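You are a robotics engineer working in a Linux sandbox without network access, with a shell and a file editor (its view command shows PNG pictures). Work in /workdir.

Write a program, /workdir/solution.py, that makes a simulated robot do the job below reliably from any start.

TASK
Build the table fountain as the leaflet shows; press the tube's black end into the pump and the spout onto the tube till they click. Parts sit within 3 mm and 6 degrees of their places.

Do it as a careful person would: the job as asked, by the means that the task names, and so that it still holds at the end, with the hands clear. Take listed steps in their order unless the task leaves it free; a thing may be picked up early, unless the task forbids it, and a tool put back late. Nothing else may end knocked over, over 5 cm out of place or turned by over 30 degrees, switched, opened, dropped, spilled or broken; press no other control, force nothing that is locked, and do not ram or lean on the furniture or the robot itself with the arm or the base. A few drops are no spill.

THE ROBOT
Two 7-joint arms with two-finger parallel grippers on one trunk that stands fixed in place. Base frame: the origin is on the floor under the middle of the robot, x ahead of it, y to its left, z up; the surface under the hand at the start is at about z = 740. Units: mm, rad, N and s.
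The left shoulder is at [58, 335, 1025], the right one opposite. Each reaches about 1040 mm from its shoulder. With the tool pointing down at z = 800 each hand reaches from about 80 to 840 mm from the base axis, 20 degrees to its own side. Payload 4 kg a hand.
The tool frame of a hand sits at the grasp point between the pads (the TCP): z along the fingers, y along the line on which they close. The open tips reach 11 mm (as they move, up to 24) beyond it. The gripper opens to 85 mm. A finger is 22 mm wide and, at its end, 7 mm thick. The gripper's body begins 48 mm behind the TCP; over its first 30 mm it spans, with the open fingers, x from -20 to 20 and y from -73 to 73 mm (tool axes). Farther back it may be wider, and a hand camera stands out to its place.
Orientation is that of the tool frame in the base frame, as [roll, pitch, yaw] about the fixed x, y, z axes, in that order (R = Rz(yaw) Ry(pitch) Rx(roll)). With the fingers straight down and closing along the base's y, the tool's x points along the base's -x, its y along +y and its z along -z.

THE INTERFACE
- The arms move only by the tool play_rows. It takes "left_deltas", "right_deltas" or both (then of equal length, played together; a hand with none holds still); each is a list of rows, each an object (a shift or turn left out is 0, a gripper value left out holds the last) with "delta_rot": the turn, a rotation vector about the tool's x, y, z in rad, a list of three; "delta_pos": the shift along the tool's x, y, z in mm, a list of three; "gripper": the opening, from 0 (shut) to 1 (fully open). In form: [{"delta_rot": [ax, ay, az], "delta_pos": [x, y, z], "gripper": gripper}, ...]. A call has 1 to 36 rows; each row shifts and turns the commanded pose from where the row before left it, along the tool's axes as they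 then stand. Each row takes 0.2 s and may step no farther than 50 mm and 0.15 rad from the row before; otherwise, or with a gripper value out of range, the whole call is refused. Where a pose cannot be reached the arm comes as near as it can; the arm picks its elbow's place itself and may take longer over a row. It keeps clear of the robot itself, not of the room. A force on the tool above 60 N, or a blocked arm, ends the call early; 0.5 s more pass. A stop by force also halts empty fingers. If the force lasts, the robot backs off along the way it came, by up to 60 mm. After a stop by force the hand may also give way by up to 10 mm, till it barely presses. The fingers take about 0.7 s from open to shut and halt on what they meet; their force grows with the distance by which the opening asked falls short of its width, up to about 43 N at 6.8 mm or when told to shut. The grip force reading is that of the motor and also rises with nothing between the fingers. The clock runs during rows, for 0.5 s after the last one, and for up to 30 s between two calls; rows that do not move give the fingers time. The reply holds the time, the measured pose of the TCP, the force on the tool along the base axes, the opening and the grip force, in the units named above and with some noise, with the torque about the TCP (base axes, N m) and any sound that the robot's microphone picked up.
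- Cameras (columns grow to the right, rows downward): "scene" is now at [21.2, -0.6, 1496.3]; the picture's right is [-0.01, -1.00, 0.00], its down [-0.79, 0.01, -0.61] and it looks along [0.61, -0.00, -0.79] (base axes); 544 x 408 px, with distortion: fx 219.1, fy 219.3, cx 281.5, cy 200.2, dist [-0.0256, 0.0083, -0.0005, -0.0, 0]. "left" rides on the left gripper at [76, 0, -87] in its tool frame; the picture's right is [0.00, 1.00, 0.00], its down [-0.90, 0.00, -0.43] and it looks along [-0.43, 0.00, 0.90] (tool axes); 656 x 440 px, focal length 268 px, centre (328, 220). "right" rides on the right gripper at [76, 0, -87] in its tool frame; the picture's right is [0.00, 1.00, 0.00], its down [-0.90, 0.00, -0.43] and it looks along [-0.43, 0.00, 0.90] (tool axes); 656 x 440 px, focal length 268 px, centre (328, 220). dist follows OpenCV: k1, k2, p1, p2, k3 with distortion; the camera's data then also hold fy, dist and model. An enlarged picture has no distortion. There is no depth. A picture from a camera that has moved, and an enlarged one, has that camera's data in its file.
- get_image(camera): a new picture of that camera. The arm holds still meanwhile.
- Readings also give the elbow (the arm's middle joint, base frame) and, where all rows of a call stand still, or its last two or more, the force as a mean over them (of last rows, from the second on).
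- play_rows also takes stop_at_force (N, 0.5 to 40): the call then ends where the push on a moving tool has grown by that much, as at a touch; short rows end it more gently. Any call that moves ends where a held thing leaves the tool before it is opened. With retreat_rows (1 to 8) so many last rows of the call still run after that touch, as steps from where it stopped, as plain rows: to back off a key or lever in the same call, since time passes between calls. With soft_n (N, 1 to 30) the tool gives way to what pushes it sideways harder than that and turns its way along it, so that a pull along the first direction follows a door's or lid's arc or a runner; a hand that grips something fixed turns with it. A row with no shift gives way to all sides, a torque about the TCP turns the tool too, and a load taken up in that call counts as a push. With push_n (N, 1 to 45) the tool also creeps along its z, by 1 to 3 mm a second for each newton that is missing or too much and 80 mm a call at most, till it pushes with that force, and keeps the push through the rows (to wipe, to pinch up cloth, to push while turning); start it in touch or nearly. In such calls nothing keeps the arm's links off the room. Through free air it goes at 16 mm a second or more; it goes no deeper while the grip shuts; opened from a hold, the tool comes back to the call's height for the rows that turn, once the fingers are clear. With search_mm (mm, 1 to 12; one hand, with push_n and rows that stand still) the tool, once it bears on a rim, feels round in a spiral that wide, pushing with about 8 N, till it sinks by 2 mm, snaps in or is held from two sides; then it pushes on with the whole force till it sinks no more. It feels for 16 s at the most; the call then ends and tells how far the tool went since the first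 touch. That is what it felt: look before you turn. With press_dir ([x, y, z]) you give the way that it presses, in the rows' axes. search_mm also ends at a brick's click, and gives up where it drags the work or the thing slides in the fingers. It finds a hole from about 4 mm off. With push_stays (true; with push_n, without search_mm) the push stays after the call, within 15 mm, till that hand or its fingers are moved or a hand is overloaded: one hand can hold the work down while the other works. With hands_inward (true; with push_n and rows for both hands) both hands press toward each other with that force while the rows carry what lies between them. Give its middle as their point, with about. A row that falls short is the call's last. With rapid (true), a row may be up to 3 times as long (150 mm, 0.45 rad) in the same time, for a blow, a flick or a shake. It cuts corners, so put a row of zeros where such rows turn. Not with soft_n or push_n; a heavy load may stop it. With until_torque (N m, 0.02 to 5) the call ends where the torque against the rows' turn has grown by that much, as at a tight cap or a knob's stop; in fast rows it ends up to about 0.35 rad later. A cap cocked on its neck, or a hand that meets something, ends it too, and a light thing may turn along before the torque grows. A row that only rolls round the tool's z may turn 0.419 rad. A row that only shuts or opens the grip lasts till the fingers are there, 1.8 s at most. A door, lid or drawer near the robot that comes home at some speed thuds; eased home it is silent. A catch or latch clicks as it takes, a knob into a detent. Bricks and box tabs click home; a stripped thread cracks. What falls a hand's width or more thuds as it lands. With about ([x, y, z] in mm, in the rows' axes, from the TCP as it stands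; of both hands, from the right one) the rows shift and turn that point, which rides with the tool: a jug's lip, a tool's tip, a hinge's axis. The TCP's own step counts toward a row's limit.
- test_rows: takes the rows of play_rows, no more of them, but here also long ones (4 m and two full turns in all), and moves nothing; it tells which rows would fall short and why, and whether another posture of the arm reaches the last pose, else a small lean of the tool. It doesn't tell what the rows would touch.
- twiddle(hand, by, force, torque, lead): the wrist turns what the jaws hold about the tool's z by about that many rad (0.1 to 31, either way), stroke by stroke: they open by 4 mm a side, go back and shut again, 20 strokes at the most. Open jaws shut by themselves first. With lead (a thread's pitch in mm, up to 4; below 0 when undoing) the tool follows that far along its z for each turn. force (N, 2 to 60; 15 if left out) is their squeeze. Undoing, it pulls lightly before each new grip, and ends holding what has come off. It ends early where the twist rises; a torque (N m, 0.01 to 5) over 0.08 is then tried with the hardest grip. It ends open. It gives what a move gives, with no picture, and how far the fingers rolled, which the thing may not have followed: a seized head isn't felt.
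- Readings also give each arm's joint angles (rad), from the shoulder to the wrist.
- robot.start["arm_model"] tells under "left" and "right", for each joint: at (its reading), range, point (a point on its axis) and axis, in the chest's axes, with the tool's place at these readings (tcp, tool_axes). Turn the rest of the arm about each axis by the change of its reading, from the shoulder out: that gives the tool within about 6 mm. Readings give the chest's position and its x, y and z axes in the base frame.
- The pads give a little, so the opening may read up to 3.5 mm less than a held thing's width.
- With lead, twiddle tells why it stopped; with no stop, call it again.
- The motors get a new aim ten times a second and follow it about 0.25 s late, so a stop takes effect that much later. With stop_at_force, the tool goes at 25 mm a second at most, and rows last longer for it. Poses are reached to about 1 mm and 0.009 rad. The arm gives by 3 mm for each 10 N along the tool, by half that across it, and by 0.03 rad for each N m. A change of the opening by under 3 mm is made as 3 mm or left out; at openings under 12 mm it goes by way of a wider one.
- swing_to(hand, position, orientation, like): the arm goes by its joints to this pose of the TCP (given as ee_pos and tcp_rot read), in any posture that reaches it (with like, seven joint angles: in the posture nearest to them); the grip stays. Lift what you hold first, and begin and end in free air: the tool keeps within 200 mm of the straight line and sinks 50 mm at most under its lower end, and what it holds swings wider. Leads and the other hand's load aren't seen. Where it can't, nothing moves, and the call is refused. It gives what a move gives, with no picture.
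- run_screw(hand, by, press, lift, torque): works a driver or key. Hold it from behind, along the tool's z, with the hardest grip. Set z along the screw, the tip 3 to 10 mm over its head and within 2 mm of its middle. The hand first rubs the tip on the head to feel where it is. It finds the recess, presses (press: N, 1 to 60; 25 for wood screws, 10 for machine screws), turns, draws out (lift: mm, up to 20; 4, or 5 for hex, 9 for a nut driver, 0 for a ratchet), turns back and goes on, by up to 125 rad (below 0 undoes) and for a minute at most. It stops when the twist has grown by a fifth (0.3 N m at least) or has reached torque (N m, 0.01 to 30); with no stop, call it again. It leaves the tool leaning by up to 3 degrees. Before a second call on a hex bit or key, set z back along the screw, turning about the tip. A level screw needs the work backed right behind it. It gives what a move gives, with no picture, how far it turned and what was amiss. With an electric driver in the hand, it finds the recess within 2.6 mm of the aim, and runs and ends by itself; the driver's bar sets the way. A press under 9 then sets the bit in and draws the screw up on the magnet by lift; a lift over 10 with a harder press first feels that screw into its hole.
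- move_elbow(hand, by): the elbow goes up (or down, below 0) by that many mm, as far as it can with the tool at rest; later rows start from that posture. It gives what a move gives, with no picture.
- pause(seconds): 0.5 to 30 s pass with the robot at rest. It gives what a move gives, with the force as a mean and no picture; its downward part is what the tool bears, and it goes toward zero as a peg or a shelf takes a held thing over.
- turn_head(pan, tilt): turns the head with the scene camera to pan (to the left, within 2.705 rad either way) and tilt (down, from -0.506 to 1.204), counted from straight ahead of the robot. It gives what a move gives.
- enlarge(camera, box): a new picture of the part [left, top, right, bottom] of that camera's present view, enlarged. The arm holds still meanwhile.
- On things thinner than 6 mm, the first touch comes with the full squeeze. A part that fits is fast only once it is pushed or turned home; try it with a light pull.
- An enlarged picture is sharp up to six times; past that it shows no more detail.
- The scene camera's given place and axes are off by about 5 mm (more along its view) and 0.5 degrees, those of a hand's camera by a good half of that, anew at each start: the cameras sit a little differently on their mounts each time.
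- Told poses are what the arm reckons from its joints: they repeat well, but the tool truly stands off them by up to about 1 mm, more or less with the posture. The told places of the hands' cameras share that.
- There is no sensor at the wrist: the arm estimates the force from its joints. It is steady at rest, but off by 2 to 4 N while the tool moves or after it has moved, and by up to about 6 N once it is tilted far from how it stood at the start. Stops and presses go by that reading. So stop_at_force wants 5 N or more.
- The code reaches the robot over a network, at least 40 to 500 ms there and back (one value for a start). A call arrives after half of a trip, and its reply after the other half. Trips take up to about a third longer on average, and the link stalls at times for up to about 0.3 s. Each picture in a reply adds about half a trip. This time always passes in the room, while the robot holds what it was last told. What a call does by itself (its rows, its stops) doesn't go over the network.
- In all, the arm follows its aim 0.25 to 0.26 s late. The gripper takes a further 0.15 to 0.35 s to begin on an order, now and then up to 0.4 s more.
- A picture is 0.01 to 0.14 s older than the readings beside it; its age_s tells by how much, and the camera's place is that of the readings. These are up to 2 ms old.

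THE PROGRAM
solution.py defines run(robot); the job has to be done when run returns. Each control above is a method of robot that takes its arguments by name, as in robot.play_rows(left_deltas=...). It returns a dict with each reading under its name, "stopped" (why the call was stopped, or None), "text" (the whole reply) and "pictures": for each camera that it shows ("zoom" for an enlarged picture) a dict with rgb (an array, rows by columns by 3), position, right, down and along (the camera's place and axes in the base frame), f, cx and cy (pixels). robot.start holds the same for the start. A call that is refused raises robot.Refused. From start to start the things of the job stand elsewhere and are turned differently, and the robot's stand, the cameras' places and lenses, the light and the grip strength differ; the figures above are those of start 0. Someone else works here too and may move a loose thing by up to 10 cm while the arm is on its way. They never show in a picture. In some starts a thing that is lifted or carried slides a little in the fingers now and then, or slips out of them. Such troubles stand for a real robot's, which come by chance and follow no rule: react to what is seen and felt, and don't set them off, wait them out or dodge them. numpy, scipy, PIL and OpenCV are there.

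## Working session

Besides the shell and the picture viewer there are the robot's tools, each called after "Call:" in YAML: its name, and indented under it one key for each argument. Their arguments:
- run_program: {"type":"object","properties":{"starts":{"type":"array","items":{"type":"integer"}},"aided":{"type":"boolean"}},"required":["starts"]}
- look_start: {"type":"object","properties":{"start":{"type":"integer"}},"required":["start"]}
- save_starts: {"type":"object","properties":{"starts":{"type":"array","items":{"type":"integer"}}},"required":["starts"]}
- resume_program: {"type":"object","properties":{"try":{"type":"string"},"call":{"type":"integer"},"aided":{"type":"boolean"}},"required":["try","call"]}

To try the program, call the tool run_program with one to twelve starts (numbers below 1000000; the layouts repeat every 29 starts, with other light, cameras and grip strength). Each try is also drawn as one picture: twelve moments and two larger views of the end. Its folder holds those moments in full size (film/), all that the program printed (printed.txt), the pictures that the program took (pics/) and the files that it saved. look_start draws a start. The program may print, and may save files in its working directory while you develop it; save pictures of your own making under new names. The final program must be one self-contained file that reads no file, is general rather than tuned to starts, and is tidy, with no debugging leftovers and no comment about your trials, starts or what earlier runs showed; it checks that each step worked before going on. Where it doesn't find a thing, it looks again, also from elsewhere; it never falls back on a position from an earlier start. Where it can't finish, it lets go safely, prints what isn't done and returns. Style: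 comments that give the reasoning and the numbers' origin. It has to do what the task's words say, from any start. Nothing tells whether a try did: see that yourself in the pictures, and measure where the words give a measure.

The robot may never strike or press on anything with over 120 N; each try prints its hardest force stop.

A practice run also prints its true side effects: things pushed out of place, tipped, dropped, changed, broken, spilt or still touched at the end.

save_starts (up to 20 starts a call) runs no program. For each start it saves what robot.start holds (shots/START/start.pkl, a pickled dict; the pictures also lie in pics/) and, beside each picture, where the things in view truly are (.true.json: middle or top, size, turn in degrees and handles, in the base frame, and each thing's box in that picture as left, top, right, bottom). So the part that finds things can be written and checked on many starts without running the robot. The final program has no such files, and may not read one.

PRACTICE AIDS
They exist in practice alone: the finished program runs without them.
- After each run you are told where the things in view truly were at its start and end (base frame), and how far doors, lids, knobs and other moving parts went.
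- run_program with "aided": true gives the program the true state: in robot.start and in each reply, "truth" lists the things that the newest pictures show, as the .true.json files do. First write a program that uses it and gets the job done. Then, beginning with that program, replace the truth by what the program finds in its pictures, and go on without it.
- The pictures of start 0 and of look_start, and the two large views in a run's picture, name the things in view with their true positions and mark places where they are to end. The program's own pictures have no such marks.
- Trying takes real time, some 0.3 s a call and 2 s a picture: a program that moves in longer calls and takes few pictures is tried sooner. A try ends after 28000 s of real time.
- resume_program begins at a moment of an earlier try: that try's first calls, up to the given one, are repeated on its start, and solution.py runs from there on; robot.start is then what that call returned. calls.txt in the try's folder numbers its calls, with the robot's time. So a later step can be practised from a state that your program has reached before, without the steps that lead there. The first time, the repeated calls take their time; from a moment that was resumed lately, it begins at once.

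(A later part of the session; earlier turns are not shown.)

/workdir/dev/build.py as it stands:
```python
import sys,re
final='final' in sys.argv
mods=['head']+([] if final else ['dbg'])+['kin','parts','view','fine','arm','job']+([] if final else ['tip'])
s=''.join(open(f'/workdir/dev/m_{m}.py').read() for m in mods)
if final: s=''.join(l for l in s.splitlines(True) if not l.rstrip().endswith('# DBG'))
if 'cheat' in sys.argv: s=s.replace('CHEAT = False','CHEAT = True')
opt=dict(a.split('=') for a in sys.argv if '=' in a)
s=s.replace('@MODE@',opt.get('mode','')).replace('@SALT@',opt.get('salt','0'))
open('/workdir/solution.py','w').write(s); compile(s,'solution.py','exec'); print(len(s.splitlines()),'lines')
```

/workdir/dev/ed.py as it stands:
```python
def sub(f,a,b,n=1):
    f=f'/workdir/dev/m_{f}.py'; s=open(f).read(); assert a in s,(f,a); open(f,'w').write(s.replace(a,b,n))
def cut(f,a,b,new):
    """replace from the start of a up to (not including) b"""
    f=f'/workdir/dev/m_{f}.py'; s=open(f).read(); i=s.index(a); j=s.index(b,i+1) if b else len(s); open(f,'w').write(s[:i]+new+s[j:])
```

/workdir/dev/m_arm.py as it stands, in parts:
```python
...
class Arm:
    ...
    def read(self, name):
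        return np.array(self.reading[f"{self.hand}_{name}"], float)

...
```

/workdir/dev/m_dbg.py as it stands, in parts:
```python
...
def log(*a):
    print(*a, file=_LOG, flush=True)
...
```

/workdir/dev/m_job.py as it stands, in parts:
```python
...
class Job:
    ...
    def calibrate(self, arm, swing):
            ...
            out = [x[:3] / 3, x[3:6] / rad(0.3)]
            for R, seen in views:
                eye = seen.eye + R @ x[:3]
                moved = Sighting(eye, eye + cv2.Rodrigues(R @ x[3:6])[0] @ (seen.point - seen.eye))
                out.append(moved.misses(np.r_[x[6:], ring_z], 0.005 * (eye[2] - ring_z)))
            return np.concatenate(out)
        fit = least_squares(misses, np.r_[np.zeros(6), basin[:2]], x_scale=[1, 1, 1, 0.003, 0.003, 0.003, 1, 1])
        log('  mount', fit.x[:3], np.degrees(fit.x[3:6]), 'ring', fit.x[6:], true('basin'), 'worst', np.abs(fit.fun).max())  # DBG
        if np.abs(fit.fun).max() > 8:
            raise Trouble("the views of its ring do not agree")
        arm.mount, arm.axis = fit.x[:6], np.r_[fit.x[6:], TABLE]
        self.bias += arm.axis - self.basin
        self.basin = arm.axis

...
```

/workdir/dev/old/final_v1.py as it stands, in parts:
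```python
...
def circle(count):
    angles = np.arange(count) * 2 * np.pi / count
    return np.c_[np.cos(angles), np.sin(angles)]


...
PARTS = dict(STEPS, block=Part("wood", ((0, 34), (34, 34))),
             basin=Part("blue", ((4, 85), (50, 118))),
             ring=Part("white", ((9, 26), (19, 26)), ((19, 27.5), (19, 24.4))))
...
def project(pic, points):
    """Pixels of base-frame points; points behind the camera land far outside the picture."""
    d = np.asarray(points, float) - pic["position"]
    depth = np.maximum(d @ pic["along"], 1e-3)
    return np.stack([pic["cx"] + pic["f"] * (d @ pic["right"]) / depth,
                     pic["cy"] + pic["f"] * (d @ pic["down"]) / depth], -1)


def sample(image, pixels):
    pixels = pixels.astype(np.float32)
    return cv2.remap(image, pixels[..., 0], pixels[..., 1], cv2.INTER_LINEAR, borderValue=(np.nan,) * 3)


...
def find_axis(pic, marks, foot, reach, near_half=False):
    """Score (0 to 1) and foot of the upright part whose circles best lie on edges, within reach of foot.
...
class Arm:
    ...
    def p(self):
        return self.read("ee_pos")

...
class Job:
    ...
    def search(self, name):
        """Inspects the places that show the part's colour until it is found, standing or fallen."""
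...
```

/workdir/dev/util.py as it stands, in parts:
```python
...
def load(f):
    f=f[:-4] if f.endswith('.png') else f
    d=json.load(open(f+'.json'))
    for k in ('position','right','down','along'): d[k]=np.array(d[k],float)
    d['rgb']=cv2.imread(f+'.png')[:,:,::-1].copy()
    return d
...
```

```bash
cd /workdir; sed -n 986,1270p solution.py
```

```text
                if before >= -42]       # beyond that the camera would come down on the table

    def plan_to_build(self, name):
        lie = self.lies[name]
        if lie.lean and name == "tube":
            plans = self.fallen_grasps(name, [(after - np.degrees(lie.lean), after, abs(after - 60) / 10)
                                              for after in (55, 60, 65, 70)])
        elif lie.lean or lie.ground > TABLE:
            return None
        else:
            plans = self.standing_grasps(name, STEPS[name].tilts)

        def ways(plan):
            for turn in (0, -25, 25, -50, 50):
                turned = plan.arm.bearing(self.basin) + rad(turn), plan.end_tilt
                yield [*plan.beside(PARTS[onto], self.lies[onto].foot, *turned), plan.placing(self.seat(name), *turned)]
        onto = ONTO.get(name, "tube")
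        return self.choose(name, plans, ways, self.obstacles(name, "ring", *self.built))

    def plan_to_shift(self, name):
        """A plan that stands the part on a free spot, or at least lays it there with its top toward the robot."""
        part, lie = STEPS[name], self.lies[name]
        if lie.lean:
            # The hand can tilt by 62 degrees at table height. Let go within 24 degrees of upright, a part
            # settles on its foot: the spout, the least steady, tips over at 38.
            tilts = [(after + rest - np.degrees(lie.lean), after, rest / 10 + (62 - after) / 20)
                     for after in (62, 52) for rest in (0, 12, 24) if name != "tube"]
            plans = self.fallen_grasps(name, tilts)
            for lower in (20, 45, 70, 95) if name == "tube" else (0,):
                plans += self.fallen_grasps(name, [(tilt, tilt, 20) for tilt in (0, 15, 30, -15)],
                                            (-np.pi, 0, -2 * np.pi), lower)
        else:
            plans = self.standing_grasps(name, (20, 0, 35)) if name != "tube" else []
        spots, bare = self.view.free_spots(part.radius + 30), self.view.gap > 22

        def ways(plan):
            skin, turns = plan.in_tool(part.skin(plan.lie)), (0, -40, 40)
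            if plan.lie.lean and plan.tilt == plan.end_tilt:
                turns = (-130, 130, -95, 95) if np.cos(plan.az - plan.lie.az) > 0 else (50, -50, 85, -85)
            for spot, turn in product(spots[::2], turns):
                az = plan.arm.bearing(spot) + rad(turn)
                hanging = skin @ tool_axes(az, plan.end_tilt).T
                height = max(-hanging[:, 2].min(), hand_depth(plan.end_tilt, plan.width))
                end = pose(spot - hanging.mean(0), TABLE + height, az, plan.end_tilt)
                if plan.arm.side * spot[1] > -150 and self.view.at(bare, (end[:3] + hanging)[:, :2]).all():
                    yield [end]
        return self.choose(name, plans, ways, self.around(name))

    # Handling

    def pin_down(self, name, plan, reach):
        """Corrects a standing part's place by a close look."""
        foot = plan.lie.foot
        seen = plan.arm.sight(plan.part, foot, reach)
        if seen is None:
            raise Trouble("it does not stand where it seemed to")
        top = seen.at_height(foot[2] + plan.part.height)
        plan.lie = self.lies[name] = Lie(np.r_[top[:2], foot[2]], ground=plan.lie.ground)
        moved = np.linalg.norm(plan.lie.foot - foot) > 10           # more than the scene camera's error
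        if moved and hand_clearance(self.around(name), plan.grasp, plan.opening) < 2:
            raise Trouble("it has been moved")

    def take(self, name, plan):
        """Looks at the part from 45 mm over its top, makes sure that it is still there, grips it and lifts it."""
        arm, standing = plan.arm, not plan.lie.lean
        rise = np.r_[0, 0, max(50, standing * (plan.lie.foot[2] + plan.part.height + 45 - plan.grasp[2])), 0, 0]
        arm.move(at_height(plan.grasp, TRAVEL), plan.grasp + rise, opening=plan.opening)
        if standing:
            self.pin_down(name, plan, 25)
        arm.move(plan.grasp + rise, within=1.0)
        if standing and not arm.sight(plan.part, plan.lie.foot, 3):
            raise Trouble("it has been moved")
        arm.go(plan.grasp, stop_at_force=TOUCH + 1)
        if arm.p[2] > plan.grasp[2] + 3:
            raise Trouble("the hand was stopped on its way down")
        # The pads give by up to 3.5 mm, and the glazed parts are out of round by about 1 mm.
        if not -5.5 < arm.grip(0) - plan.width < 2.5:
            raise Trouble("the grip is not as wide as the part")
        plan.held, plan.axis = (plan.lie.foot - arm.p) @ arm.R, plan.lie.axis @ arm.R
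        if standing:
            self.look_in_hand(plan, 7)
        arm.rise()

    @staticmethod
    def look_in_hand(plan, reach=10):
        """Measures where the part's top is in the fingers. If it has sunk, its size shows that to about 1 mm."""
        arm, part = plan.arm, plan.part
        top = arm.p + arm.R @ (plan.held + part.height * plan.axis)
        seen = arm.sight(part, top - part.height * UP, reach, rises=(0, -4, -8))
        if seen is None:
            raise Trouble("it is not seen in the hand")
        top = seen.at_height(top[2] + np.clip(seen.point[2] - top[2], -12, 6))
        plan.held = (top - arm.p) @ arm.R - part.height * plan.axis

    @staticmethod
    def put_down(plan, at):
        """Lowers the part until it or a finger touches, and lets it go."""
        arm = plan.arm
        if np.linalg.norm(arm.pose - at) > 10:
            arm.rise()
            arm.move(at_height(at, TRAVEL), at + [0, 0, 30, 0, 0], within=1.0)
            arm.go(at - [0, 0, 10, 0, 0], step=10, stop_at_force=TOUCH)
        arm.grip(plan.opening)
        plan.held = None
        arm.rise()

    def back_out(self, plan):
        """After a failed check: puts the part back where it was taken, and lifts the hand clear."""
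        arm = plan.arm
        self.tried.append(plan)
        with suppress(Trouble, self.robot.Refused):
            if plan.held is not None and arm.grip(0) > plan.width - 6:
                self.put_down(plan, plan.placing(plan.lie.foot, plan.az, plan.tilt))
        with suppress(Trouble, self.robot.Refused):
            arm.grip(plan.opening)
            arm.rise()

    def locate(self, plan, name):
        """The mouth that the part goes onto, sighted from its left and its right."""
        arm, target, foot = plan.arm, PARTS[name], self.lies[name].foot
        mouth = foot + target.height * UP
        views = []
        for at in plan.beside(target, foot, *plan.end[3:]):
            arm.move(at_height(at, max(arm.p[2], at[2])), at)
            views.append(arm.sight(target, foot, 8 if arm.axis is not None else 20))
            if views[-1] is None:
                raise Trouble(f"the {name} is not where it was")
        # The lines of sight cross at the mouth, whose height is known to 2 mm.
        fit = least_squares(lambda x: np.r_[views[0].misses(x, 20), views[1].misses(x, 20), (x[2] - mouth[2]) / 2],
                            mouth)
        if arm.axis is None:
            arm.axis = self.basin = np.r_[fit.x[:2], TABLE]
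        return fit.x

    def plumb_tube(self, plan):
        """Sights both ends of the held tube, and tilts the hand until it hangs upright."""
        arm, length = plan.arm, plan.part.height
        for _ in range(4):
            self.look_in_hand(plan)
            top, foot = plan.held + length * plan.axis, arm.p + arm.R @ plan.held
            score, foot = find_axis(arm.look(foot, 25), BLACK_END, foot, 16, near_half=True)
            if score < 0.3:
                raise Trouble("its black end is not seen")
            plan.held = (foot - arm.p) @ arm.R
            plan.axis = (top - plan.held) / length
            tilt = np.arctan2(plan.axis[0], -plan.axis[2])
            if abs(tilt - plan.end[4]) < rad(0.8):      # 3 mm over its length, which the socket sets right
                return
            plan.end[4] = tilt
            arm.move(plan.placing(foot, *plan.end[3:]))
        raise Trouble("it does not hang upright")

    @staticmethod
    def press(arm):
        """Presses in steps of 2 mm until the snap is heard; push fits need 30 N at most."""
        start, steps = arm.read("wrist_force")[2], 0
        while not arm.snapped and steps < 15 and arm.read("wrist_force")[2] - start < 28:
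            arm.go(arm.pose - [0, 0, 2, 0, 0])
            steps += 1
        if steps > 1:
            arm.go(arm.pose + [0, 0, 2 * steps - 2, 0, 0])      # the arm has given way by about this much
        return arm.snapped

    def build_in(self, name, plan):
        """Lowers the part onto its mouth until it rests at its seat; after a miss, measures again and feels round."""
        arm, part = plan.arm, plan.part
        snaps, threaded = name in ("tube", "spout"), name in THREADED

        def foot_at(point):
            return plan.placing(point, *plan.end[3:])
        for aside in ((0, 0), (0, 0), (2, 0), (-2, 0), (0, 2), (0, -2)):
            mouth = self.locate(plan, ONTO.get(name, "tube"))
            if name == "tube":
                self.plumb_tube(plan)
            else:
                self.look_in_hand(plan)
            seat = arm.axis + (FLOOR + part.seat) * UP
            mouth += aside[0] * heading(plan.end[3]) + aside[1] * arm.R[:, 1]
            over = foot_at(mouth + 12 * UP)
            arm.move(at_height(over, arm.p[2]), over, within=0.6)
            if threaded:        # once on the tube, the part goes down the basin's axis and so sets it upright
                path = [mouth - min(part.height, mouth[2] - seat[2] - 6) * UP, seat, seat - 14 * UP]
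            else:
                path = [np.r_[mouth[:2], seat[2] - 14]]
            arm.snapped = False
            touched = arm.go(*map(foot_at, path), step=10, stop_at_force=TOUCH)
            above = arm.p[2] - foot_at(seat)[2]
            if arm.read("grip_width") < plan.width - 6 or "left the tool" in (touched or ""):
                raise Trouble("it slipped out")
            # A miss stops the pump 10 mm high, tube and spout 12 mm, and the other parts at least 38 mm.
            if touched and above < (15 if threaded else 6) and (not snaps or self.press(arm)):
                break
            arm.move(at_height(arm.pose, over[2]))
        else:
            raise Trouble("it did not go home")
        if name == "spout" and np.linalg.norm(mouth[:2] - seat[:2]) > 1.2:      # the stack leans: set it upright
            arm.go(at_height(foot_at(seat), arm.p[2]))
        arm.grip(plan.opening)
        plan.held = None
        self.built.append(name)
        back = pose(arm.p, arm.p[2] + 20, *arm.pose[3:], 45)        # the fingertips are then clear of the tube
        arm.move(back, at_height(back, TRAVEL))

    # The steps of the leaflet

    def prepare(self, attempt):
        """The leaflet's step 1, the basin, stands ready. It is measured, from other sides at each new attempt."""
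        self.basin = None
        self.survey()
        for arm in self.arms:
            self.calibrate(arm, 12 * attempt * (-1) ** attempt)
            arm.park()

    def fell_in_place(self, name):
        """A part that slips out right over the tube slides down to its seat."""
        part = STEPS[name]
        return name in THREADED and self.view.shows(self.view.whole[part.colour], part.skin(Lie(self.seat(name)))) > 0.6

    def step(self, name, attempt):
        """One try at building a part in. A fallen or hemmed-in part is only set right, for the next try."""
        # Doubts can be mistaken, so they count only at every other try.
        self.survey(name, () if attempt % 2 else self.doubted)
        if attempt and name not in self.lies and self.fell_in_place(name):
            self.built.append(name)
            return
        if attempt or name not in self.lies:
            lie = self.search(name)
            self.park()
            if lie:
                self.lies[name] = lie
                self.view.open = self.view.seen.copy()
                for other in self.lies:
                    self.view.claim(self.skin(other))
                self.clutter = self.view.clutter()
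            elif name in self.lies:
                self.doubted.append(self.lies[name].foot[:2])
            else:
                raise Trouble("it was not found")
        plan = self.plan_to_build(name)
        shifting = plan is None
        plan = plan or self.plan_to_shift(name)
        if plan is None:
            raise Trouble("no grasp is clear")
        try:
            self.take(name, plan)
            if shifting:
                self.put_down(plan, plan.end)
                plan.lie = Lie(plan.end[:3])
                self.tried = [plan]
            else:
                self.build_in(name, plan)
        except (Trouble, self.robot.Refused):
            self.back_out(plan)
            raise

    def build(self):
        """Goes through the steps in order, and stops at one that can't be done."""
        self.robot.turn_head(pan=0, tilt=0.87)          # 50 degrees down has the whole table in view
        for name in ("basin", *STEPS):
            self.tried, self.doubted = [], []
            for attempt in range(ATTEMPTS):
                try:
                    if name == "basin":
                        self.prepare(attempt)
                        break
                    self.step(name, attempt)
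                except (Trouble, self.robot.Refused) as why:
                    print(f"{name}: {why}")
                if name in self.built:
                    break
            else:
                return


def run(robot):
    job = Job(robot)
    job.build()
    with suppress(robot.Refused):
        job.park()
    missing = [name for name in STEPS if name not in job.built]
    print(f"Not built in: {', '.join(missing)}." if missing else "The fountain is built.")
```

```bash
cd /workdir; python3 - <<'E'
exec(open('/workdir/dev/ed.py').read())
sub('job',"""        if np.abs(fit.fun).max() > 8:
""","""        log('  resid', np.round(fit.fun[:6], 1), np.round(fit.fun[6:].reshape(-1, 4), 1).tolist())  # DBG
        if np.abs(fit.fun).max() > 8:
""")
E
python3 dev/build.py; cat dev/m_dbg.py | head -60; grep -h "mount" runs/020_*/log.txt | awk '{print $NF}' | sort -n | tr '\n' ' '; cat runs/022_start27/pics/008_zoom.json; cat runs/022_start27/calls.txt | head -40
```

```text
1409 lines


import pickle as _pickle
_LOG = open('log.txt', 'w')
np.set_printoptions(precision=2, suppress=True, linewidth=200)
_KEY={'pump':'cordless fountain pump','tube':'brass riser tube','block':'tube block','cover':'pump cover','large dish':'large fountain dish','middle dish':'middle fountain dish','small dish':'small fountain dish','white bead':'white glazed bead','brown bead':'brown glazed bead','blue bead':'blue glazed bead','spout':'bud spout','basin':'fountain basin','ring':'fountain basin'}
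_TRUE, _N, _SEEN, _WIDE, _DATA = {}, [0], [], [], []
CHEAT = False
def log(*a):
    print(*a, file=_LOG, flush=True)
def note(r):
    extra = [l[:150] for l in r['text'].split('\n') if l and not l.startswith(('left_','right_','chest','head','clock','left joints','right joints'))]
    if extra: log('    TEXT', extra)
def keep(r, pic=None):
    _N[0] += 1
    for t in r.get('truth') or []:
        for k, v in _KEY.items():
            if t['name'] == v:
                old = _TRUE.get(k); _TRUE[k] = t
def true(name):
    t = _TRUE.get(name)
    return '' if t is None else f"TRUE {t['centre'][:2]} z {t['foot_top_z']} tilt {t['tilt']}"
def cheat(part, foot, reach, pic, score, share, seen):
    name = [k for k, p in PARTS.items() if p is part]
    name = name[0] if name else '?'
    z = foot[2] + part.marks[0][0]
    log(f'  sight#{len(_SEEN)} {name} score {score:.2f} share {share:.2f}', seen.at_height(z), f'dz {seen.point[2]-z:.1f}', true(name))
    _SEEN.append(dict(name=name, foot=foot, reach=reach, true=_TRUE.get(name), found=seen.at_height(z), pic={**pic, 'rgb': cv2.imencode('.jpg', pic['rgb'], [1, 97])[1]}))
    t = _TRUE.get(name)
    if CHEAT and t and (np.linalg.norm(seen.at_height(z)[:2] - t['centre'][:2]) > 3.5 or score < 0.35 or share < 0.45) and np.linalg.norm(foot[:2] - t['centre'][:2]) < reach + 3:
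        if np.linalg.norm(seen.at_height(z)[:2] - t['centre'][:2]) > 3.5:
            seen.point = np.r_[t['centre'][:2], z]; log('  CHEATED')
        return True
def dump():
    _pickle.dump(_SEEN, open('seen.pkl', 'wb')); _pickle.dump(_DATA, open('data.pkl', 'wb'))
def png(pics):
    return [dict(t, rgb=cv2.imencode('.png', t['rgb'])[1]) for t in pics]
0.7406118896721546 0.8529883176006975 0.8642301275448709 0.9157156925590509 0.9753126261251079 1.034700986342321 1.0663107285128453 1.1786847098303064 1.2529749674455835 1.276663662884299 1.333640268223412 1.3458231729071939 1.3898542759575743 1.4138206065602157 1.4151934315670163 1.4310466903704229 1.4630864729514819 1.5568977133622888 1.7416311375487021 1.8339789732692544 1.8777633281017703 1.990364767999404 2.126955775155762 2.176093416162383 {"position": [23.5, 0.1, 1499.6], "right": [0.0003, -1.0, 0.0], "down": [-0.7632, -0.0002, -0.6462], "along": [0.6462, 0.0002, -0.7632], "f": 565.0, "cx": 45.7, "cy": 163.8, "age_s": 0.023}1 1.2 s turn_head
2 7.9 s play_rows
3 14.5 s play_rows
4 14.6 s get_image
5 14.7 s enlarge
6 14.8 s enlarge
7 19.4 s play_rows
8 19.5 s enlarge
9 23.4 s play_rows
10 23.5 s enlarge
11 28.3 s play_rows
12 28.4 s enlarge
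13 31.6 s play_rows
14 31.7 s enlarge
15 34.1 s play_rows
16 34.2 s enlarge
17 39.7 s play_rows
18 39.7 s get_image
19 39.9 s enlarge
20 40.0 s enlarge
21 44.4 s play_rows
22 44.5 s enlarge
23 48.2 s play_rows
24 48.3 s enlarge
25 52.8 s play_rows
26 52.9 s enlarge
27 55.5 s play_rows
28 55.6 s enlarge
29 57.9 s play_rows
30 58.0 s enlarge
31 63.5 s play_rows
32 66.2 s swing_to
33 66.3 s get_image
34 66.4 s enlarge
35 66.5 s enlarge
36 71.1 s play_rows
37 71.2 s enlarge
38 75.1 s play_rows
39 75.2 s enlarge
40 79.9 s play_rows
```

```bash
cd /workdir; python3 - <<'E'
from PIL import Image
import glob
fs=sorted(glob.glob('runs/022_start27/pics/*_zoom.png'))
print(fs[:20])
ims=[Image.open(f) for f in fs[2:7]+fs[9:14]]
print([i.size for i in ims])
w,h=500,340
o=Image.new('RGB',(w*4,h*3))
for k,i in enumerate(ims): o.paste(i.resize((w,h)),((k%4)*w,(k//4)*h))
o.save('/tmp/c.png')
E
```

```text
['runs/022_start27/pics/007_zoom.png', 'runs/022_start27/pics/008_zoom.png', 'runs/022_start27/pics/010_zoom.png', 'runs/022_start27/pics/013_zoom.png', 'runs/022_start27/pics/015_zoom.png', 'runs/022_start27/pics/018_zoom.png', 'runs/022_start27/pics/020_zoom.png', 'runs/022_start27/pics/024_zoom.png', 'runs/022_start27/pics/025_zoom.png', 'runs/022_start27/pics/027_zoom.png', 'runs/022_start27/pics/030_zoom.png', 'runs/022_start27/pics/032_zoom.png', 'runs/022_start27/pics/035_zoom.png', 'runs/022_start27/pics/037_zoom.png', 'runs/022_start27/pics/042_zoom.png', 'runs/022_start27/pics/043_zoom.png', 'runs/022_start27/pics/045_zoom.png', 'runs/022_start27/pics/048_zoom.png', 'runs/022_start27/pics/050_zoom.png', 'runs/022_start27/pics/053_zoom.png']
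[(656, 440), (656, 440), (656, 440), (656, 440), (656, 440), (656, 440), (656, 440), (656, 440), (656, 440), (656, 440)]
```

View /tmp/c.png

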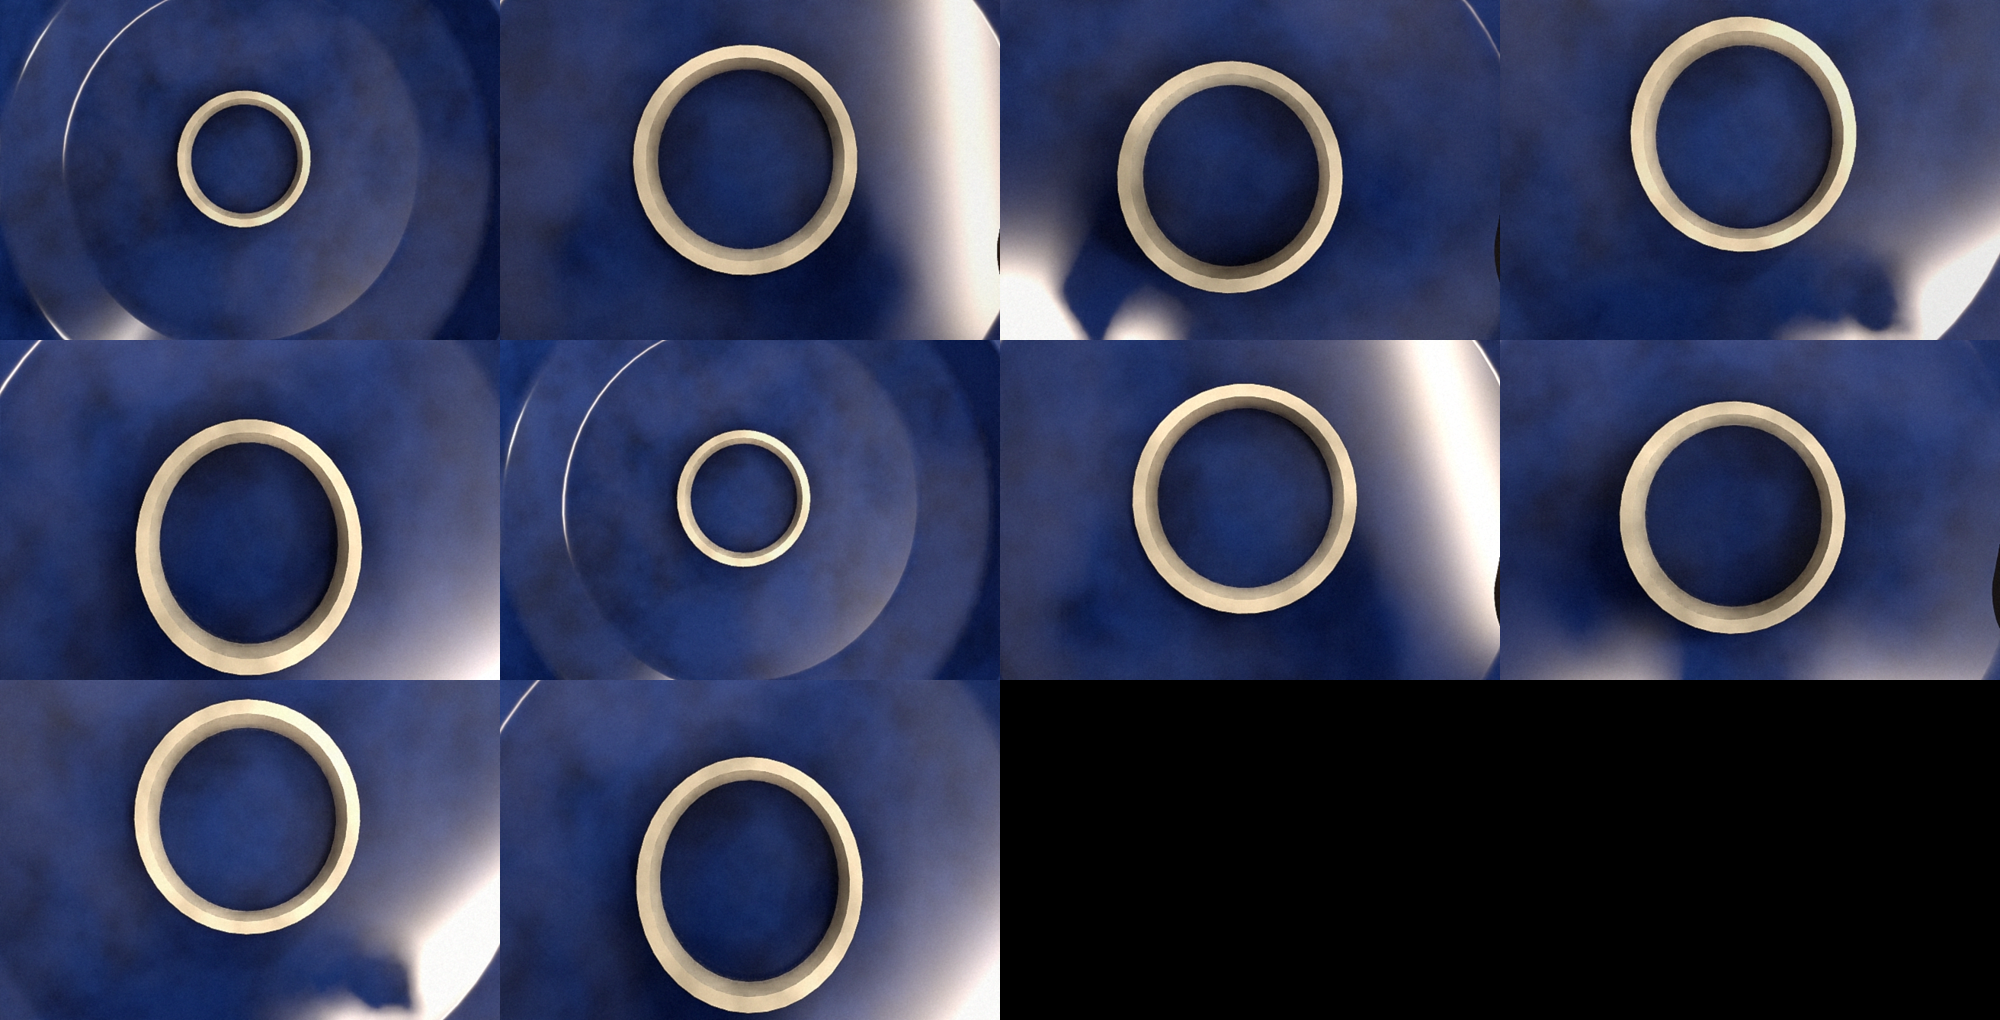

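Call:
run_program:
  starts: [27]
  aided: true

```text
start 27: the program ran to its end; ended at 228 s after 120 calls; force stops 0; side effects: none; picture: runs/023_start27/film.png
truly, at the start (base frame, mm): cordless fountain pump middle [345.0, 143.0, 761.0], turned 116.0 degrees; pump cover middle [617.0, 180.0, 774.0], turned -115.0 degrees; large fountain dish middle [572.0, -311.0, 753.0], turned -75.0 degrees; white glazed bead middle [579.0, 355.0, 752.0], turned -83.0 degrees; middle fountain dish middle [731.0, -222.0, 753.0], turned -94.0 degrees; brown glazed bead middle [427.0, 123.0, 752.0], turned -139.0 degrees; small fountain dish middle [734.0, 158.0, 753.0], turned -104.0 degrees; blue glazed bead middle [491.0, 201.0, 752.0], turned 119.0 degrees; brass riser tube middle [721.0, 280.0, 847.0], turned 104.0 degrees; bud spout middle [456.0, 60.0, 758.0], turned 99.0 degrees; tube block middle [721.0, 280.0, 757.0], turned -76.0 degrees; fountain basin middle [630.0, -30.0, 765.0], turned -90.0 degrees
truly, at the end (base frame, mm): cordless fountain pump middle [345.0, 143.0, 761.0], turned 116.0 degrees; pump cover middle [617.0, 180.0, 774.0], turned -115.0 degrees; large fountain dish middle [572.0, -311.0, 753.0], turned -75.0 degrees; white glazed bead middle [579.0, 355.0, 752.0], turned -83.0 degrees; middle fountain dish middle [731.0, -222.0, 753.0], turned -94.0 degrees; brown glazed bead middle [427.0, 123.0, 752.0], turned -139.0 degrees; small fountain dish middle [734.0, 158.0, 753.0], turned -104.0 degrees; blue glazed bead middle [491.0, 201.0, 752.0], turned 119.0 degrees; brass riser tube middle [721.0, 280.0, 847.0], turned 104.0 degrees; bud spout middle [456.0, 60.0, 758.0], turned 99.0 degrees; middle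 mould piece middle [570.0, -508.0, 779.0], turned 80.0 degrees; keyed mould end middle [530.0, -602.0, 779.0], turned -80.0 degrees; socketed mould end middle [650.0, -595.0, 779.0], turned -102.0 degrees; slip funnel middle [525.0, -725.0, 769.0], turned -90.0 degrees
basin: the views of its ring do not agree
basin: the views of its ring do not agree
basin: the views of its ring do not agree
basin: the views of its ring do not agree
basin: the views of its ring do not agree
basin: the views of its ring do not agree
basin: the views of its ring do not agree
basin: the views of its ring do not agree
Not built in: pump, tube, cover, large dish, white bead, middle dish, brown bead, small dish, blue bead, spout.
```

```bash
cd /workdir; head -40 runs/023_start27/log.txt; echo; grep -h -m7 -E "sight|mount" runs/020_start29/log.txt runs/020_start30/log.txt; cat runs/023_start27/pics/000_left.json; echo; cat runs/023_start27/pics/010_zoom.json; echo; cat runs/020_start29/pics/000_left.json
```

```text
== basin 0
    l go [ 420.  480. 1120.] [15. 30.] err [ 0.1 -0.1  0. ] F [ 0.9 -0.2  0.6] w 85.2 t 7.8 q [-0.9 -0.2 -0.3  1.9 -0.3  0.9  0.4]
    r go [ 420. -480. 1120.] [-375.   30.] err [-0.9 -0.4  0.2] F [-1.2  2.6  1.9] w 85.2 t 14.4 q [-0.7 -0.2 -0.2  1.9 -0.2  0.9  0.4]
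  find basin 0.82 [628. -28.] 
  find tube 0.71 [721.33 285.33] TRUE [721.0, 280.0] z [746.0, 948.0] tilt 0
  find block 0.46 [720.   286.86] 
  find large dish 0.72 [ 574. -308.] TRUE [572.0, -311.0] z [740.0, 766.0] tilt 0
  find middle dish 0.84 [ 732. -220.] TRUE [731.0, -222.0] z [740.0, 766.0] tilt 0
  find cover 0.78 [616. 184.] TRUE [617.0, 180.0] z [740.0, 808.0] tilt 0
  find small dish 0.86 [736. 162.] TRUE [734.0, 158.0] z [740.0, 766.0] tilt 0
  find brown bead 0.86 [424. 128.] TRUE [427.0, 123.0] z [740.0, 764.0] tilt 0
  find blue bead 0.99 [492. 204.] TRUE [491.0, 201.0] z [740.0, 764.0] tilt 0
  find spout 0.97 [456.  64.] TRUE [456.0, 60.0] z [740.0, 777.0] tilt 0
  find white bead 0.96 [580. 362.] TRUE [579.0, 355.0] z [740.0, 764.0] tilt 0
  find pump 0.72 [346.67 148.  ] TRUE [345.0, 143.0] z [740.0, 782.0] tilt 0
    l go [616.  -20.8 975.6] [-32.  35.] err [-1.1  0.1 -0.2] F [ 0.6 -2.6  1.9] w 85.2 t 19.3 q [ 0.1  0.6 -0.7  1.6  0.8  0.6 -0.6]
  sight#0 ring score 0.89 share 1.00 [632.29 -28.15 759.  ] dz 11.0 TRUE [630.0, -30.0] z [740.0, 790.0] tilt 0
    l go [632.5 -14.2 825.6] [-92.  35.] err [-0.   0.3  0.2] F [-0.3 -3.   1.2] w 85.2 t 23.2 q [-0.2  1.3 -1.3  1.2  0.8  1.   0.8]
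  sight#1 ring score 0.83 share 1.00 [632.73 -30.1  759.  ] dz -12.2 TRUE [630.0, -30.0] z [740.0, 790.0] tilt 0
    l go [620.5 -36.8 825.6] [28. 35.] err [ 0.1 -0.4 -1. ] F [1.5 0.1 0.6] w 85.2 t 27.9 q [ 1.1  1.   0.5  1.2  0.3  0.8 -1.5]
  sight#2 ring score 0.79 share 0.99 [628.9  -27.15 759.  ] dz -11.5 TRUE [630.0, -30.0] z [740.0, 790.0] tilt 0
    l go [584.9   0.4 837.2] [-32.  15.] err [0.1 0.4 1.2] F [ 0.9 -1.7  1.8] w 85.2 t 31.1 q [ 0.4  0.8 -0.3  1.5  0.3  0.7 -0.2]
  sight#3 ring score 0.83 share 1.00 [635.93 -30.19 759.  ] dz 9.5 TRUE [630.0, -30.0] z [740.0, 790.0] tilt 0
    l go [649.2 -38.9 865.8] [-32.  50.] err [ 0.6  0.7 -0.2] F [ 0.1 -2.2  4.5] w 85.2 t 33.4 q [ 0.7  0.8  0.2  1.8  0.3 -0.3 -0.4]
  sight#4 ring score 0.78 share 1.00 [628.95 -26.23 759.  ] dz 9.9 TRUE [630.0, -30.0] z [740.0, 790.0] tilt 0
  mount [-1.93  2.89  1.81] [0.01 0.05 0.09] ring [630.32 -29.99] TRUE [630.0, -30.0] z [740.0, 790.0] tilt 0 worst 16.723623124029587
  resid [-0.6  1.   0.6  0.   0.2  0.3] [[-1.0, 0.6, -0.0, 5.2], [1.0, -1.5, 0.0, -16.7], [1.6, -0.7, -0.1, -16.0], [-9.8, 6.1, -0.5, 8.0], [8.1, -4.5, -0.3, 6.6]]
TROUBLE the views of its ring do not agree TRUE [630.0, -30.0] z [740.0, 790.0] tilt 0
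== basin 1
    l go [ 420.  480. 1120.] [15. 30.] err [-2.8 -1.9 -2. ] F [ 0.3 -0.5  2.3] w 85.2 t 39.5 q [-0.1 -0.2  0.3  1.9 -0.   0.9  0.1]
  find basin 0.82 [630. -28.] TRUE [630.0, -30.0] z [740.0, 790.0] tilt 0
  find tube 0.71 [721.33 285.33] TRUE [721.0, 280.0] z [746.0, 948.0] tilt 0
  find block 0.46 [720.   286.67] TRUE [721.0, 280.0] z [740.0, 774.0] tilt 0
  find large dish 0.74 [ 574. -308.] TRUE [572.0, -311.0] z [740.0, 766.0] tilt 0
  find middle dish 0.83 [ 732. -220.] TRUE [731.0, -222.0] z [740.0, 766.0] tilt 0
  find cover 0.78 [616. 184.] TRUE [617.0, 180.0] z [740.0, 808.0] tilt 0
  find small dish 0.86 [736. 162.] TRUE [734.0, 158.0] z [740.0, 766.0] tilt 0
  find brown bead 0.84 [424. 128.] TRUE [427.0, 123.0] z [740.0, 764.0] tilt 0
  find blue bead 0.99 [492. 204.] TRUE [491.0, 201.0] z [740.0, 764.0] tilt 0
  find spout 0.97 [456.  64.] TRUE [456.0, 60.0] z [740.0, 777.0] tilt 0

  sight#0 ring score 0.85 share 1.00 [680.57  19.89 759.  ] dz -0.3 TRUE [680.0, 20.0] z [740.0, 790.0] tilt 0
  sight#1 ring score 0.79 share 1.00 [680.88  20.6  759.  ] dz -1.0 TRUE [680.0, 20.0] z [740.0, 790.0] tilt 0
  sight#2 ring score 0.76 share 1.00 [680.73  19.49 759.  ] dz -1.1 TRUE [680.0, 20.0] z [740.0, 790.0] tilt 0
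  sight#3 ring score 0.78 share 1.00 [681.21  20.1  759.  ] dz -1.3 TRUE [680.0, 20.0] z [740.0, 790.0] tilt 0
  sight#4 ring score 0.78 share 1.00 [680.39  20.01 759.  ] dz -0.8 TRUE [680.0, 20.0] z [740.0, 790.0] tilt 0
  mount [ 0.53  0.04 -0.11] [-0.01  0.04  0.14] ring [681.23  19.98] TRUE [680.0, 20.0] z [740.0, 790.0] tilt 0 worst 1.8339789732692544
  sight#5 ring score 0.85 share 1.00 [678.91  21.   759.  ] dz 0.6 TRUE [680.0, 20.0] z [740.0, 790.0] tilt 0
  sight#0 ring score 0.90 share 1.00 [629.02  66.27 759.  ] dz 0.5 TRUE [630.0, 70.0] z [740.0, 790.0] tilt 0
  sight#1 ring score 0.80 share 1.00 [627.33  69.54 759.  ] dz -0.9 TRUE [630.0, 70.0] z [740.0, 790.0] tilt 0
  sight#2 ring score 0.80 share 1.00 [631.09  67.36 759.  ] dz -1.9 TRUE [630.0, 70.0] z [740.0, 790.0] tilt 0
  sight#3 ring score 0.79 share 1.00 [629.01  67.33 759.  ] dz -1.1 TRUE [630.0, 70.0] z [740.0, 790.0] tilt 0
  sight#4 ring score 0.79 share 1.00 [628.49  67.06 759.  ] dz -1.8 TRUE [630.0, 70.0] z [740.0, 790.0] tilt 0
  mount [ 0.98 -1.65 -0.15] [ 0.17 -0.18  0.24] ring [629.9   69.48] TRUE [630.0, 70.0] z [740.0, 790.0] tilt 0 worst 1.4138206065602157
  sight#5 ring score 0.88 share 1.00 [626.22  69.8  759.  ] dz 4.6 TRUE [630.0, 70.0] z [740.0, 790.0] tilt 0
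{"position": [405.2, 251.2, 1162.7], "right": [0.0015, 1.0, 0.0014], "down": [0.9028, -0.002, 0.43], "along": [0.43, 0.0007, -0.9028], "f": 268.3, "cx": 328.0, "cy": 220.0, "age_s": 0.038}
{"position": [626.4, -27.6, 1088.2], "right": [-0.5371, -0.8436, 0.0047], "down": [-0.8328, 0.5294, -0.1617], "along": [0.1339, -0.0907, -0.9868], "f": 1001.2, "cx": 332.3, "cy": 56.4, "age_s": 0.046}
{"position": [325.1, 225.3, 1180.4], "right": [0.0008, 1.0, 0.0002], "down": [0.9014, -0.0007, 0.4329], "along": [0.4329, -0.0002, -0.9014], "f": 268.3, "cx": 328.0, "cy": 220.0, "age_s": 0.054}
```

```bash
cd /workdir; cat dev/seen.py; cat > /tmp/r.py <<'E'
import sys, pickle, cv2, numpy as np
sys.path.insert(0,'/workdir/dev/old')
import final_v1 as S
np.set_printoptions(precision=2,suppress=True,linewidth=200)
for run in sys.argv[1:]:
  seen=pickle.load(open(f'runs/{run}/seen.pkl','rb'))
  for s in seen[:5]:
    pic=dict(s['pic'],rgb=cv2.imdecode(s['pic']['rgb'],1))
    ring=S.PARTS['ring']
    rs=np.linspace(-24,24,13)
    print(np.array([S.find_axis(pic,ring.marks,s['foot']+r*S.UP,s['reach'])[0] for r in rs]), pic['f'], pic['position'])
    c=s['found']
    ways=np.c_[S.circle(72),np.zeros(72)]; r=np.arange(19,31,0.05)
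    prof=S.sample(pic['rgb'].astype(np.float32),S.project(pic,c+ways[:,None]*r[:,None])).mean(2)
    sl=np.abs(np.gradient(cv2.GaussianBlur(prof,(0,0),2),axis=1)).mean(0)
    from scipy.signal import find_peaks
    pk=find_peaks(sl,prominence=0.2)[0]
    print('   edges',r[pk],sl[pk])
E
python3 /tmp/r.py 023_start27 020_start29
```

```text
import pickle,glob,os,sys
_d=os.getcwd(); os.chdir('/tmp'); exec(open('/workdir/solution.py').read()); os.chdir(_d)
def seen(run):
    out=pickle.load(open(f'/workdir/runs/{run}/seen.pkl','rb'))
    for s in out: s['pic']['rgb']=cv2.imdecode(s['pic']['rgb'],1)
    return out
def tile(items,f,cols=6,w=270):
    ims=[]
    for lab,im in items:
        im=cv2.resize(np.ascontiguousarray(im[:,:,::-1]),(w,w*im.shape[0]//im.shape[1]),interpolation=cv2.INTER_AREA); cv2.putText(im,lab,(2,12),0,0.42,(0,255,255),1); ims.append(im)
    ims+=[0*ims[0]]*(-len(ims)%cols)
    cv2.imwrite(f,np.vstack([np.hstack(ims[i:i+cols]) for i in range(0,len(ims),cols)]))
[0.78 0.73 0.74 0.76 0.76 0.73 0.7  0.83 0.89 0.88 0.78 0.69 0.71] 1001.2 [ 626.4  -27.6 1088.2]
   edges [22.65 23.8  25.15 27.7  28.4  29.1 ] [ 7.24  0.59  6.45  0.71 14.72  0.81]
[0.66 0.67 0.77 0.81 0.63 0.64 0.65 0.6  0.8  0.72 0.57 0.57 0.5 ] 899.0 [632.  -26.3 938.5]
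   edges [22.8  25.75 28.6  29.05 29.55] [ 6.46  8.03  0.97 19.91  0.78]
[0.6  0.58 0.71 0.79 0.62 0.61 0.63 0.55 0.74 0.75 0.52 0.58 0.52] 892.8 [632.3 -32.6 938. ]
   edges [22.6  23.05 25.85 26.3  28.7  29.15 29.65] [ 4.61  3.94  7.7   0.31  1.06 20.03  0.65]
[0.68 0.71 0.8  0.82 0.63 0.68 0.67 0.61 0.82 0.73 0.58 0.57 0.5 ] 901.0 [628.3 -26.9 940.5]
   edges [22.45 22.95 25.7  28.55 29.   29.5 ] [ 4.13  4.75  8.34  0.76 21.63  0.81]
[0.67 0.78 0.79 0.65 0.63 0.67 0.63 0.6  0.78 0.71 0.54 0.57 0.56] 1010.6 [635.3 -29.8 978.2]
   edges [22.55 22.9  25.5  28.3  28.75] [ 5.55  5.66  8.99  0.98 22.47]
[0.74 0.74 0.73 0.72 0.76 0.83 0.84 0.79 0.7  0.72 0.74 0.75 0.74] 995.9 [ 678.8    8.5 1085.9]
   edges [21.85 23.85 24.35 24.85 26.95 27.5  28.  ] [ 7.13  0.89  9.19  1.03  2.46 22.32  1.9 ]
[0.81 0.69 0.65 0.67 0.64 0.74 0.79 0.61 0.62 0.59 0.52 0.55 0.49] 897.4 [681.   22.5 938. ]
   edges [21.55 22.35 24.3  24.65 27.   27.35 27.75] [10.73  1.33 10.83  0.78  2.   28.38  1.74]
[0.76 0.63 0.58 0.62 0.58 0.69 0.76 0.54 0.6  0.57 0.49 0.56 0.47] 896.9 [680.1  19.6 938.2]
   edges [21.5  22.65 23.9  24.25 24.65 27.   27.35 27.75] [10.39  0.72  0.61  8.87  0.68  1.99 22.94  1.21]
[0.79 0.66 0.65 0.67 0.62 0.74 0.77 0.6  0.63 0.59 0.52 0.56 0.46] 895.6 [680.4  19.6 938.5]
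   edges [21.45 22.25 24.25 24.6  26.95 27.3  27.7 ] [11.61  1.05 10.6   0.71  2.41 28.02  1.59]
[0.68 0.6  0.65 0.64 0.62 0.72 0.78 0.64 0.61 0.65 0.61 0.58 0.6 ] 1013.7 [680.1  20.9 977.9]
   edges [21.35 21.75 22.75 24.   24.35 24.7  27.05 27.4  27.8 ] [ 0.59 12.06  0.85  0.64 10.43  0.82  1.98 25.2   1.26]
```

```bash
cd /workdir; python3 - <<'E'
import glob,re,numpy as np
np.set_printoptions(precision=1,suppress=True,linewidth=200)
rows={}
for f in sorted(glob.glob('runs/*/log.txt')):
    st=f.split('start')[1].split('/')[0]
    ms=[l for l in open(f) if l.startswith('  mount')]
    if len(ms)>=2 and st!='27':
        for k in (0,1):
            v=np.array(re.search(r'mount \[(.*?)\]',ms[k]).group(1).split(),float)
            rows[(st,k)]=[v@[0,1,0],v@[-.9,0,-.43],v@[-.43,0,.9]]
a=np.array(list(rows.values())); print(len(a),a.std(0),a.mean(0)); print(np.sort(a[:,2]))
E
cat > /tmp/r2.py <<'E'
import sys, pickle, cv2, numpy as np, glob
sys.path.insert(0,'/workdir/dev/old')
import final_v1 as S
from scipy.signal import find_peaks
np.set_printoptions(precision=2,suppress=True,linewidth=200)
for run in sys.argv[1:]:
  seen=pickle.load(open(f'runs/{run}/seen.pkl','rb'))
  for s in seen[:5]:
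    pic=dict(s['pic'],rgb=cv2.imdecode(s['pic']['rgb'],1))
    rs=np.linspace(-24,24,13)
    for marks in (((19,27.5),(19,24.4),(9,22.7)),((19,27.5),(19,24.4),(14,22.1)),((19,27.5),(19,24.4),(16,21.9))):
      print(np.array([S.find_axis(pic,marks,s['foot']+r*S.UP,s['reach'])[0] for r in rs]))
    print()
E
python3 /tmp/r2.py 023_start27 020_start29
```

```text
64 [1.7 1.6 3. ] [-0.1 -0.1  0.1]
[-7.1 -6.6 -5.3 -5.1 -5.  -4.8 -3.6 -3.4 -3.2 -3.1 -3.  -2.9 -2.8 -2.6 -2.5 -2.1 -2.  -1.2 -1.  -0.6 -0.6 -0.5 -0.4 -0.4 -0.3 -0.3 -0.2 -0.2 -0.1 -0.1  0.1  0.1  0.4  0.5  0.5  0.5  0.6  0.7  0.7
  0.9  1.1  1.1  1.2  1.2  1.4  1.5  1.5  1.5  1.6  2.2  2.2  2.4  2.5  2.6  2.6  3.   3.2  3.3  3.6  3.6  5.3  5.8  7.   8. ]
[0.68 0.69 0.72 0.75 0.75 0.74 0.77 0.88 0.92 0.91 0.84 0.73 0.74]
[0.68 0.68 0.71 0.74 0.75 0.73 0.75 0.86 0.92 0.91 0.85 0.74 0.75]
[0.67 0.68 0.71 0.74 0.75 0.73 0.75 0.86 0.91 0.91 0.85 0.74 0.75]

[0.48 0.49 0.56 0.61 0.55 0.59 0.63 0.63 0.84 0.8  0.61 0.62 0.54]
[0.49 0.49 0.56 0.62 0.55 0.59 0.64 0.63 0.84 0.8  0.62 0.62 0.53]
[0.49 0.49 0.56 0.62 0.55 0.6  0.64 0.63 0.85 0.8  0.62 0.62 0.52]

[0.43 0.42 0.5  0.56 0.49 0.54 0.58 0.56 0.8  0.81 0.57 0.61 0.56]
[0.43 0.42 0.5  0.57 0.49 0.54 0.59 0.56 0.8  0.81 0.58 0.61 0.55]
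[0.43 0.42 0.5  0.57 0.49 0.54 0.59 0.57 0.8  0.81 0.59 0.61 0.54]

[0.51 0.51 0.6  0.63 0.57 0.62 0.65 0.66 0.86 0.8  0.63 0.63 0.56]
[0.5  0.51 0.59 0.63 0.57 0.62 0.66 0.66 0.87 0.8  0.63 0.63 0.55]
[0.51 0.51 0.59 0.63 0.57 0.63 0.66 0.67 0.87 0.8  0.63 0.63 0.53]

[0.48 0.57 0.6  0.54 0.58 0.63 0.62 0.68 0.84 0.79 0.59 0.6  0.58]
[0.47 0.56 0.59 0.54 0.58 0.62 0.62 0.67 0.83 0.8  0.6  0.61 0.58]
[0.47 0.56 0.59 0.55 0.58 0.62 0.62 0.67 0.83 0.8  0.6  0.62 0.58]

[0.73 0.75 0.75 0.74 0.83 0.88 0.89 0.85 0.77 0.74 0.74 0.72 0.7 ]
[0.72 0.74 0.74 0.73 0.81 0.87 0.89 0.86 0.78 0.74 0.74 0.72 0.7 ]
[0.72 0.74 0.74 0.73 0.8  0.87 0.89 0.86 0.78 0.74 0.74 0.73 0.7 ]

[0.62 0.59 0.6  0.64 0.65 0.78 0.85 0.69 0.64 0.6  0.55 0.6  0.53]
[0.62 0.59 0.6  0.64 0.65 0.78 0.85 0.69 0.64 0.6  0.56 0.6  0.52]
[0.62 0.59 0.6  0.65 0.65 0.78 0.85 0.69 0.64 0.59 0.56 0.6  0.52]

[0.56 0.52 0.53 0.58 0.57 0.74 0.82 0.64 0.59 0.58 0.51 0.58 0.52]
[0.56 0.52 0.53 0.58 0.57 0.74 0.82 0.64 0.59 0.57 0.51 0.59 0.52]
[0.56 0.52 0.53 0.58 0.57 0.75 0.82 0.64 0.6  0.57 0.52 0.59 0.51]

[0.61 0.58 0.6  0.64 0.64 0.79 0.84 0.68 0.65 0.6  0.56 0.6  0.53]
[0.61 0.58 0.6  0.64 0.64 0.79 0.84 0.68 0.65 0.6  0.56 0.6  0.52]
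[0.61 0.58 0.6  0.64 0.65 0.8  0.84 0.67 0.65 0.59 0.56 0.59 0.52]

[0.55 0.56 0.6  0.62 0.62 0.78 0.84 0.73 0.61 0.63 0.58 0.58 0.62]
[0.54 0.56 0.6  0.62 0.61 0.77 0.84 0.74 0.61 0.63 0.59 0.58 0.62]
[0.54 0.56 0.6  0.62 0.61 0.77 0.84 0.74 0.61 0.63 0.59 0.58 0.62]
```

```bash
cd /workdir; cat > /tmp/r3.py <<'E'
import sys, pickle, cv2, numpy as np, glob
sys.path.insert(0,'/workdir/dev/old')
import final_v1 as S
from multiprocessing import Pool
np.set_printoptions(precision=2,suppress=True,linewidth=200)
def one(f):
  out=[]
  seen=pickle.load(open(f,'rb'))
  for k,s in enumerate(seen):
    if s['name']!='ring' or s['reach'] in (12,40): continue
    pic=dict(s['pic'],rgb=cv2.imdecode(s['pic']['rgb'],1))
    a=S.find_axis(pic,((19,27.5),(19,24.4)),s['foot'],s['reach'])
    b=S.find_axis(pic,((19,27.5),(19,24.4),(9,22.7)),s['foot'],s['reach'])
    out.append((a[0],b[0],np.linalg.norm(a[1]-b[1])))
  return out
with Pool(4) as p: r=np.array(sum(p.map(one,glob.glob('runs/020_*/seen.pkl')+glob.glob('runs/019_*/seen.pkl')),[]))
print(len(r)); print(np.sort(r,0).T)
E
python3 /tmp/r3.py; grep -n "ring=Part" -B3 -A3 dev/m_parts.py
```

```text
36
[[0.72 0.74 0.79 0.82 0.82 0.82 0.83 0.83 0.84 0.84 0.84 0.85 0.85 0.85 0.85 0.85 0.86 0.86 0.86 0.86 0.86 0.87 0.87 0.87 0.87 0.87 0.87 0.87 0.88 0.88 0.88 0.88 0.88 0.88 0.89 0.9 ]
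 [0.74 0.76 0.76 0.78 0.81 0.81 0.82 0.82 0.83 0.83 0.83 0.83 0.84 0.84 0.84 0.84 0.84 0.84 0.85 0.85 0.85 0.85 0.85 0.85 0.85 0.85 0.85 0.85 0.86 0.86 0.86 0.86 0.86 0.87 0.87 0.87]
 [0.   0.   0.   0.   0.   0.25 0.25 0.25 0.25 0.25 0.25 0.25 0.25 0.25 0.25 0.25 0.25 0.25 0.25 0.25 0.25 0.25 0.25 0.25 0.25 0.25 0.25 0.25 0.25 0.35 0.35 0.35 0.35 0.35 0.35 0.35]]
78-}
79-PARTS = dict(STEPS, block=Part("wood", ((0, 34), (34, 34))),
80-             basin=Part("blue", ((4, 85), (50, 118))),
81:             ring=Part("white", ((9, 26), (19, 26)), ((19, 27.5), (19, 24.4))))
82-BLACK_END = ((0, 5.0), (20, 5.0))       # the circles that bound the tube's black end
83-FLOOR = 9.0                 # the basin's floor above the table
84-IN_BLOCK = 6.0              # the tube's foot above the table while it stands in its block
```

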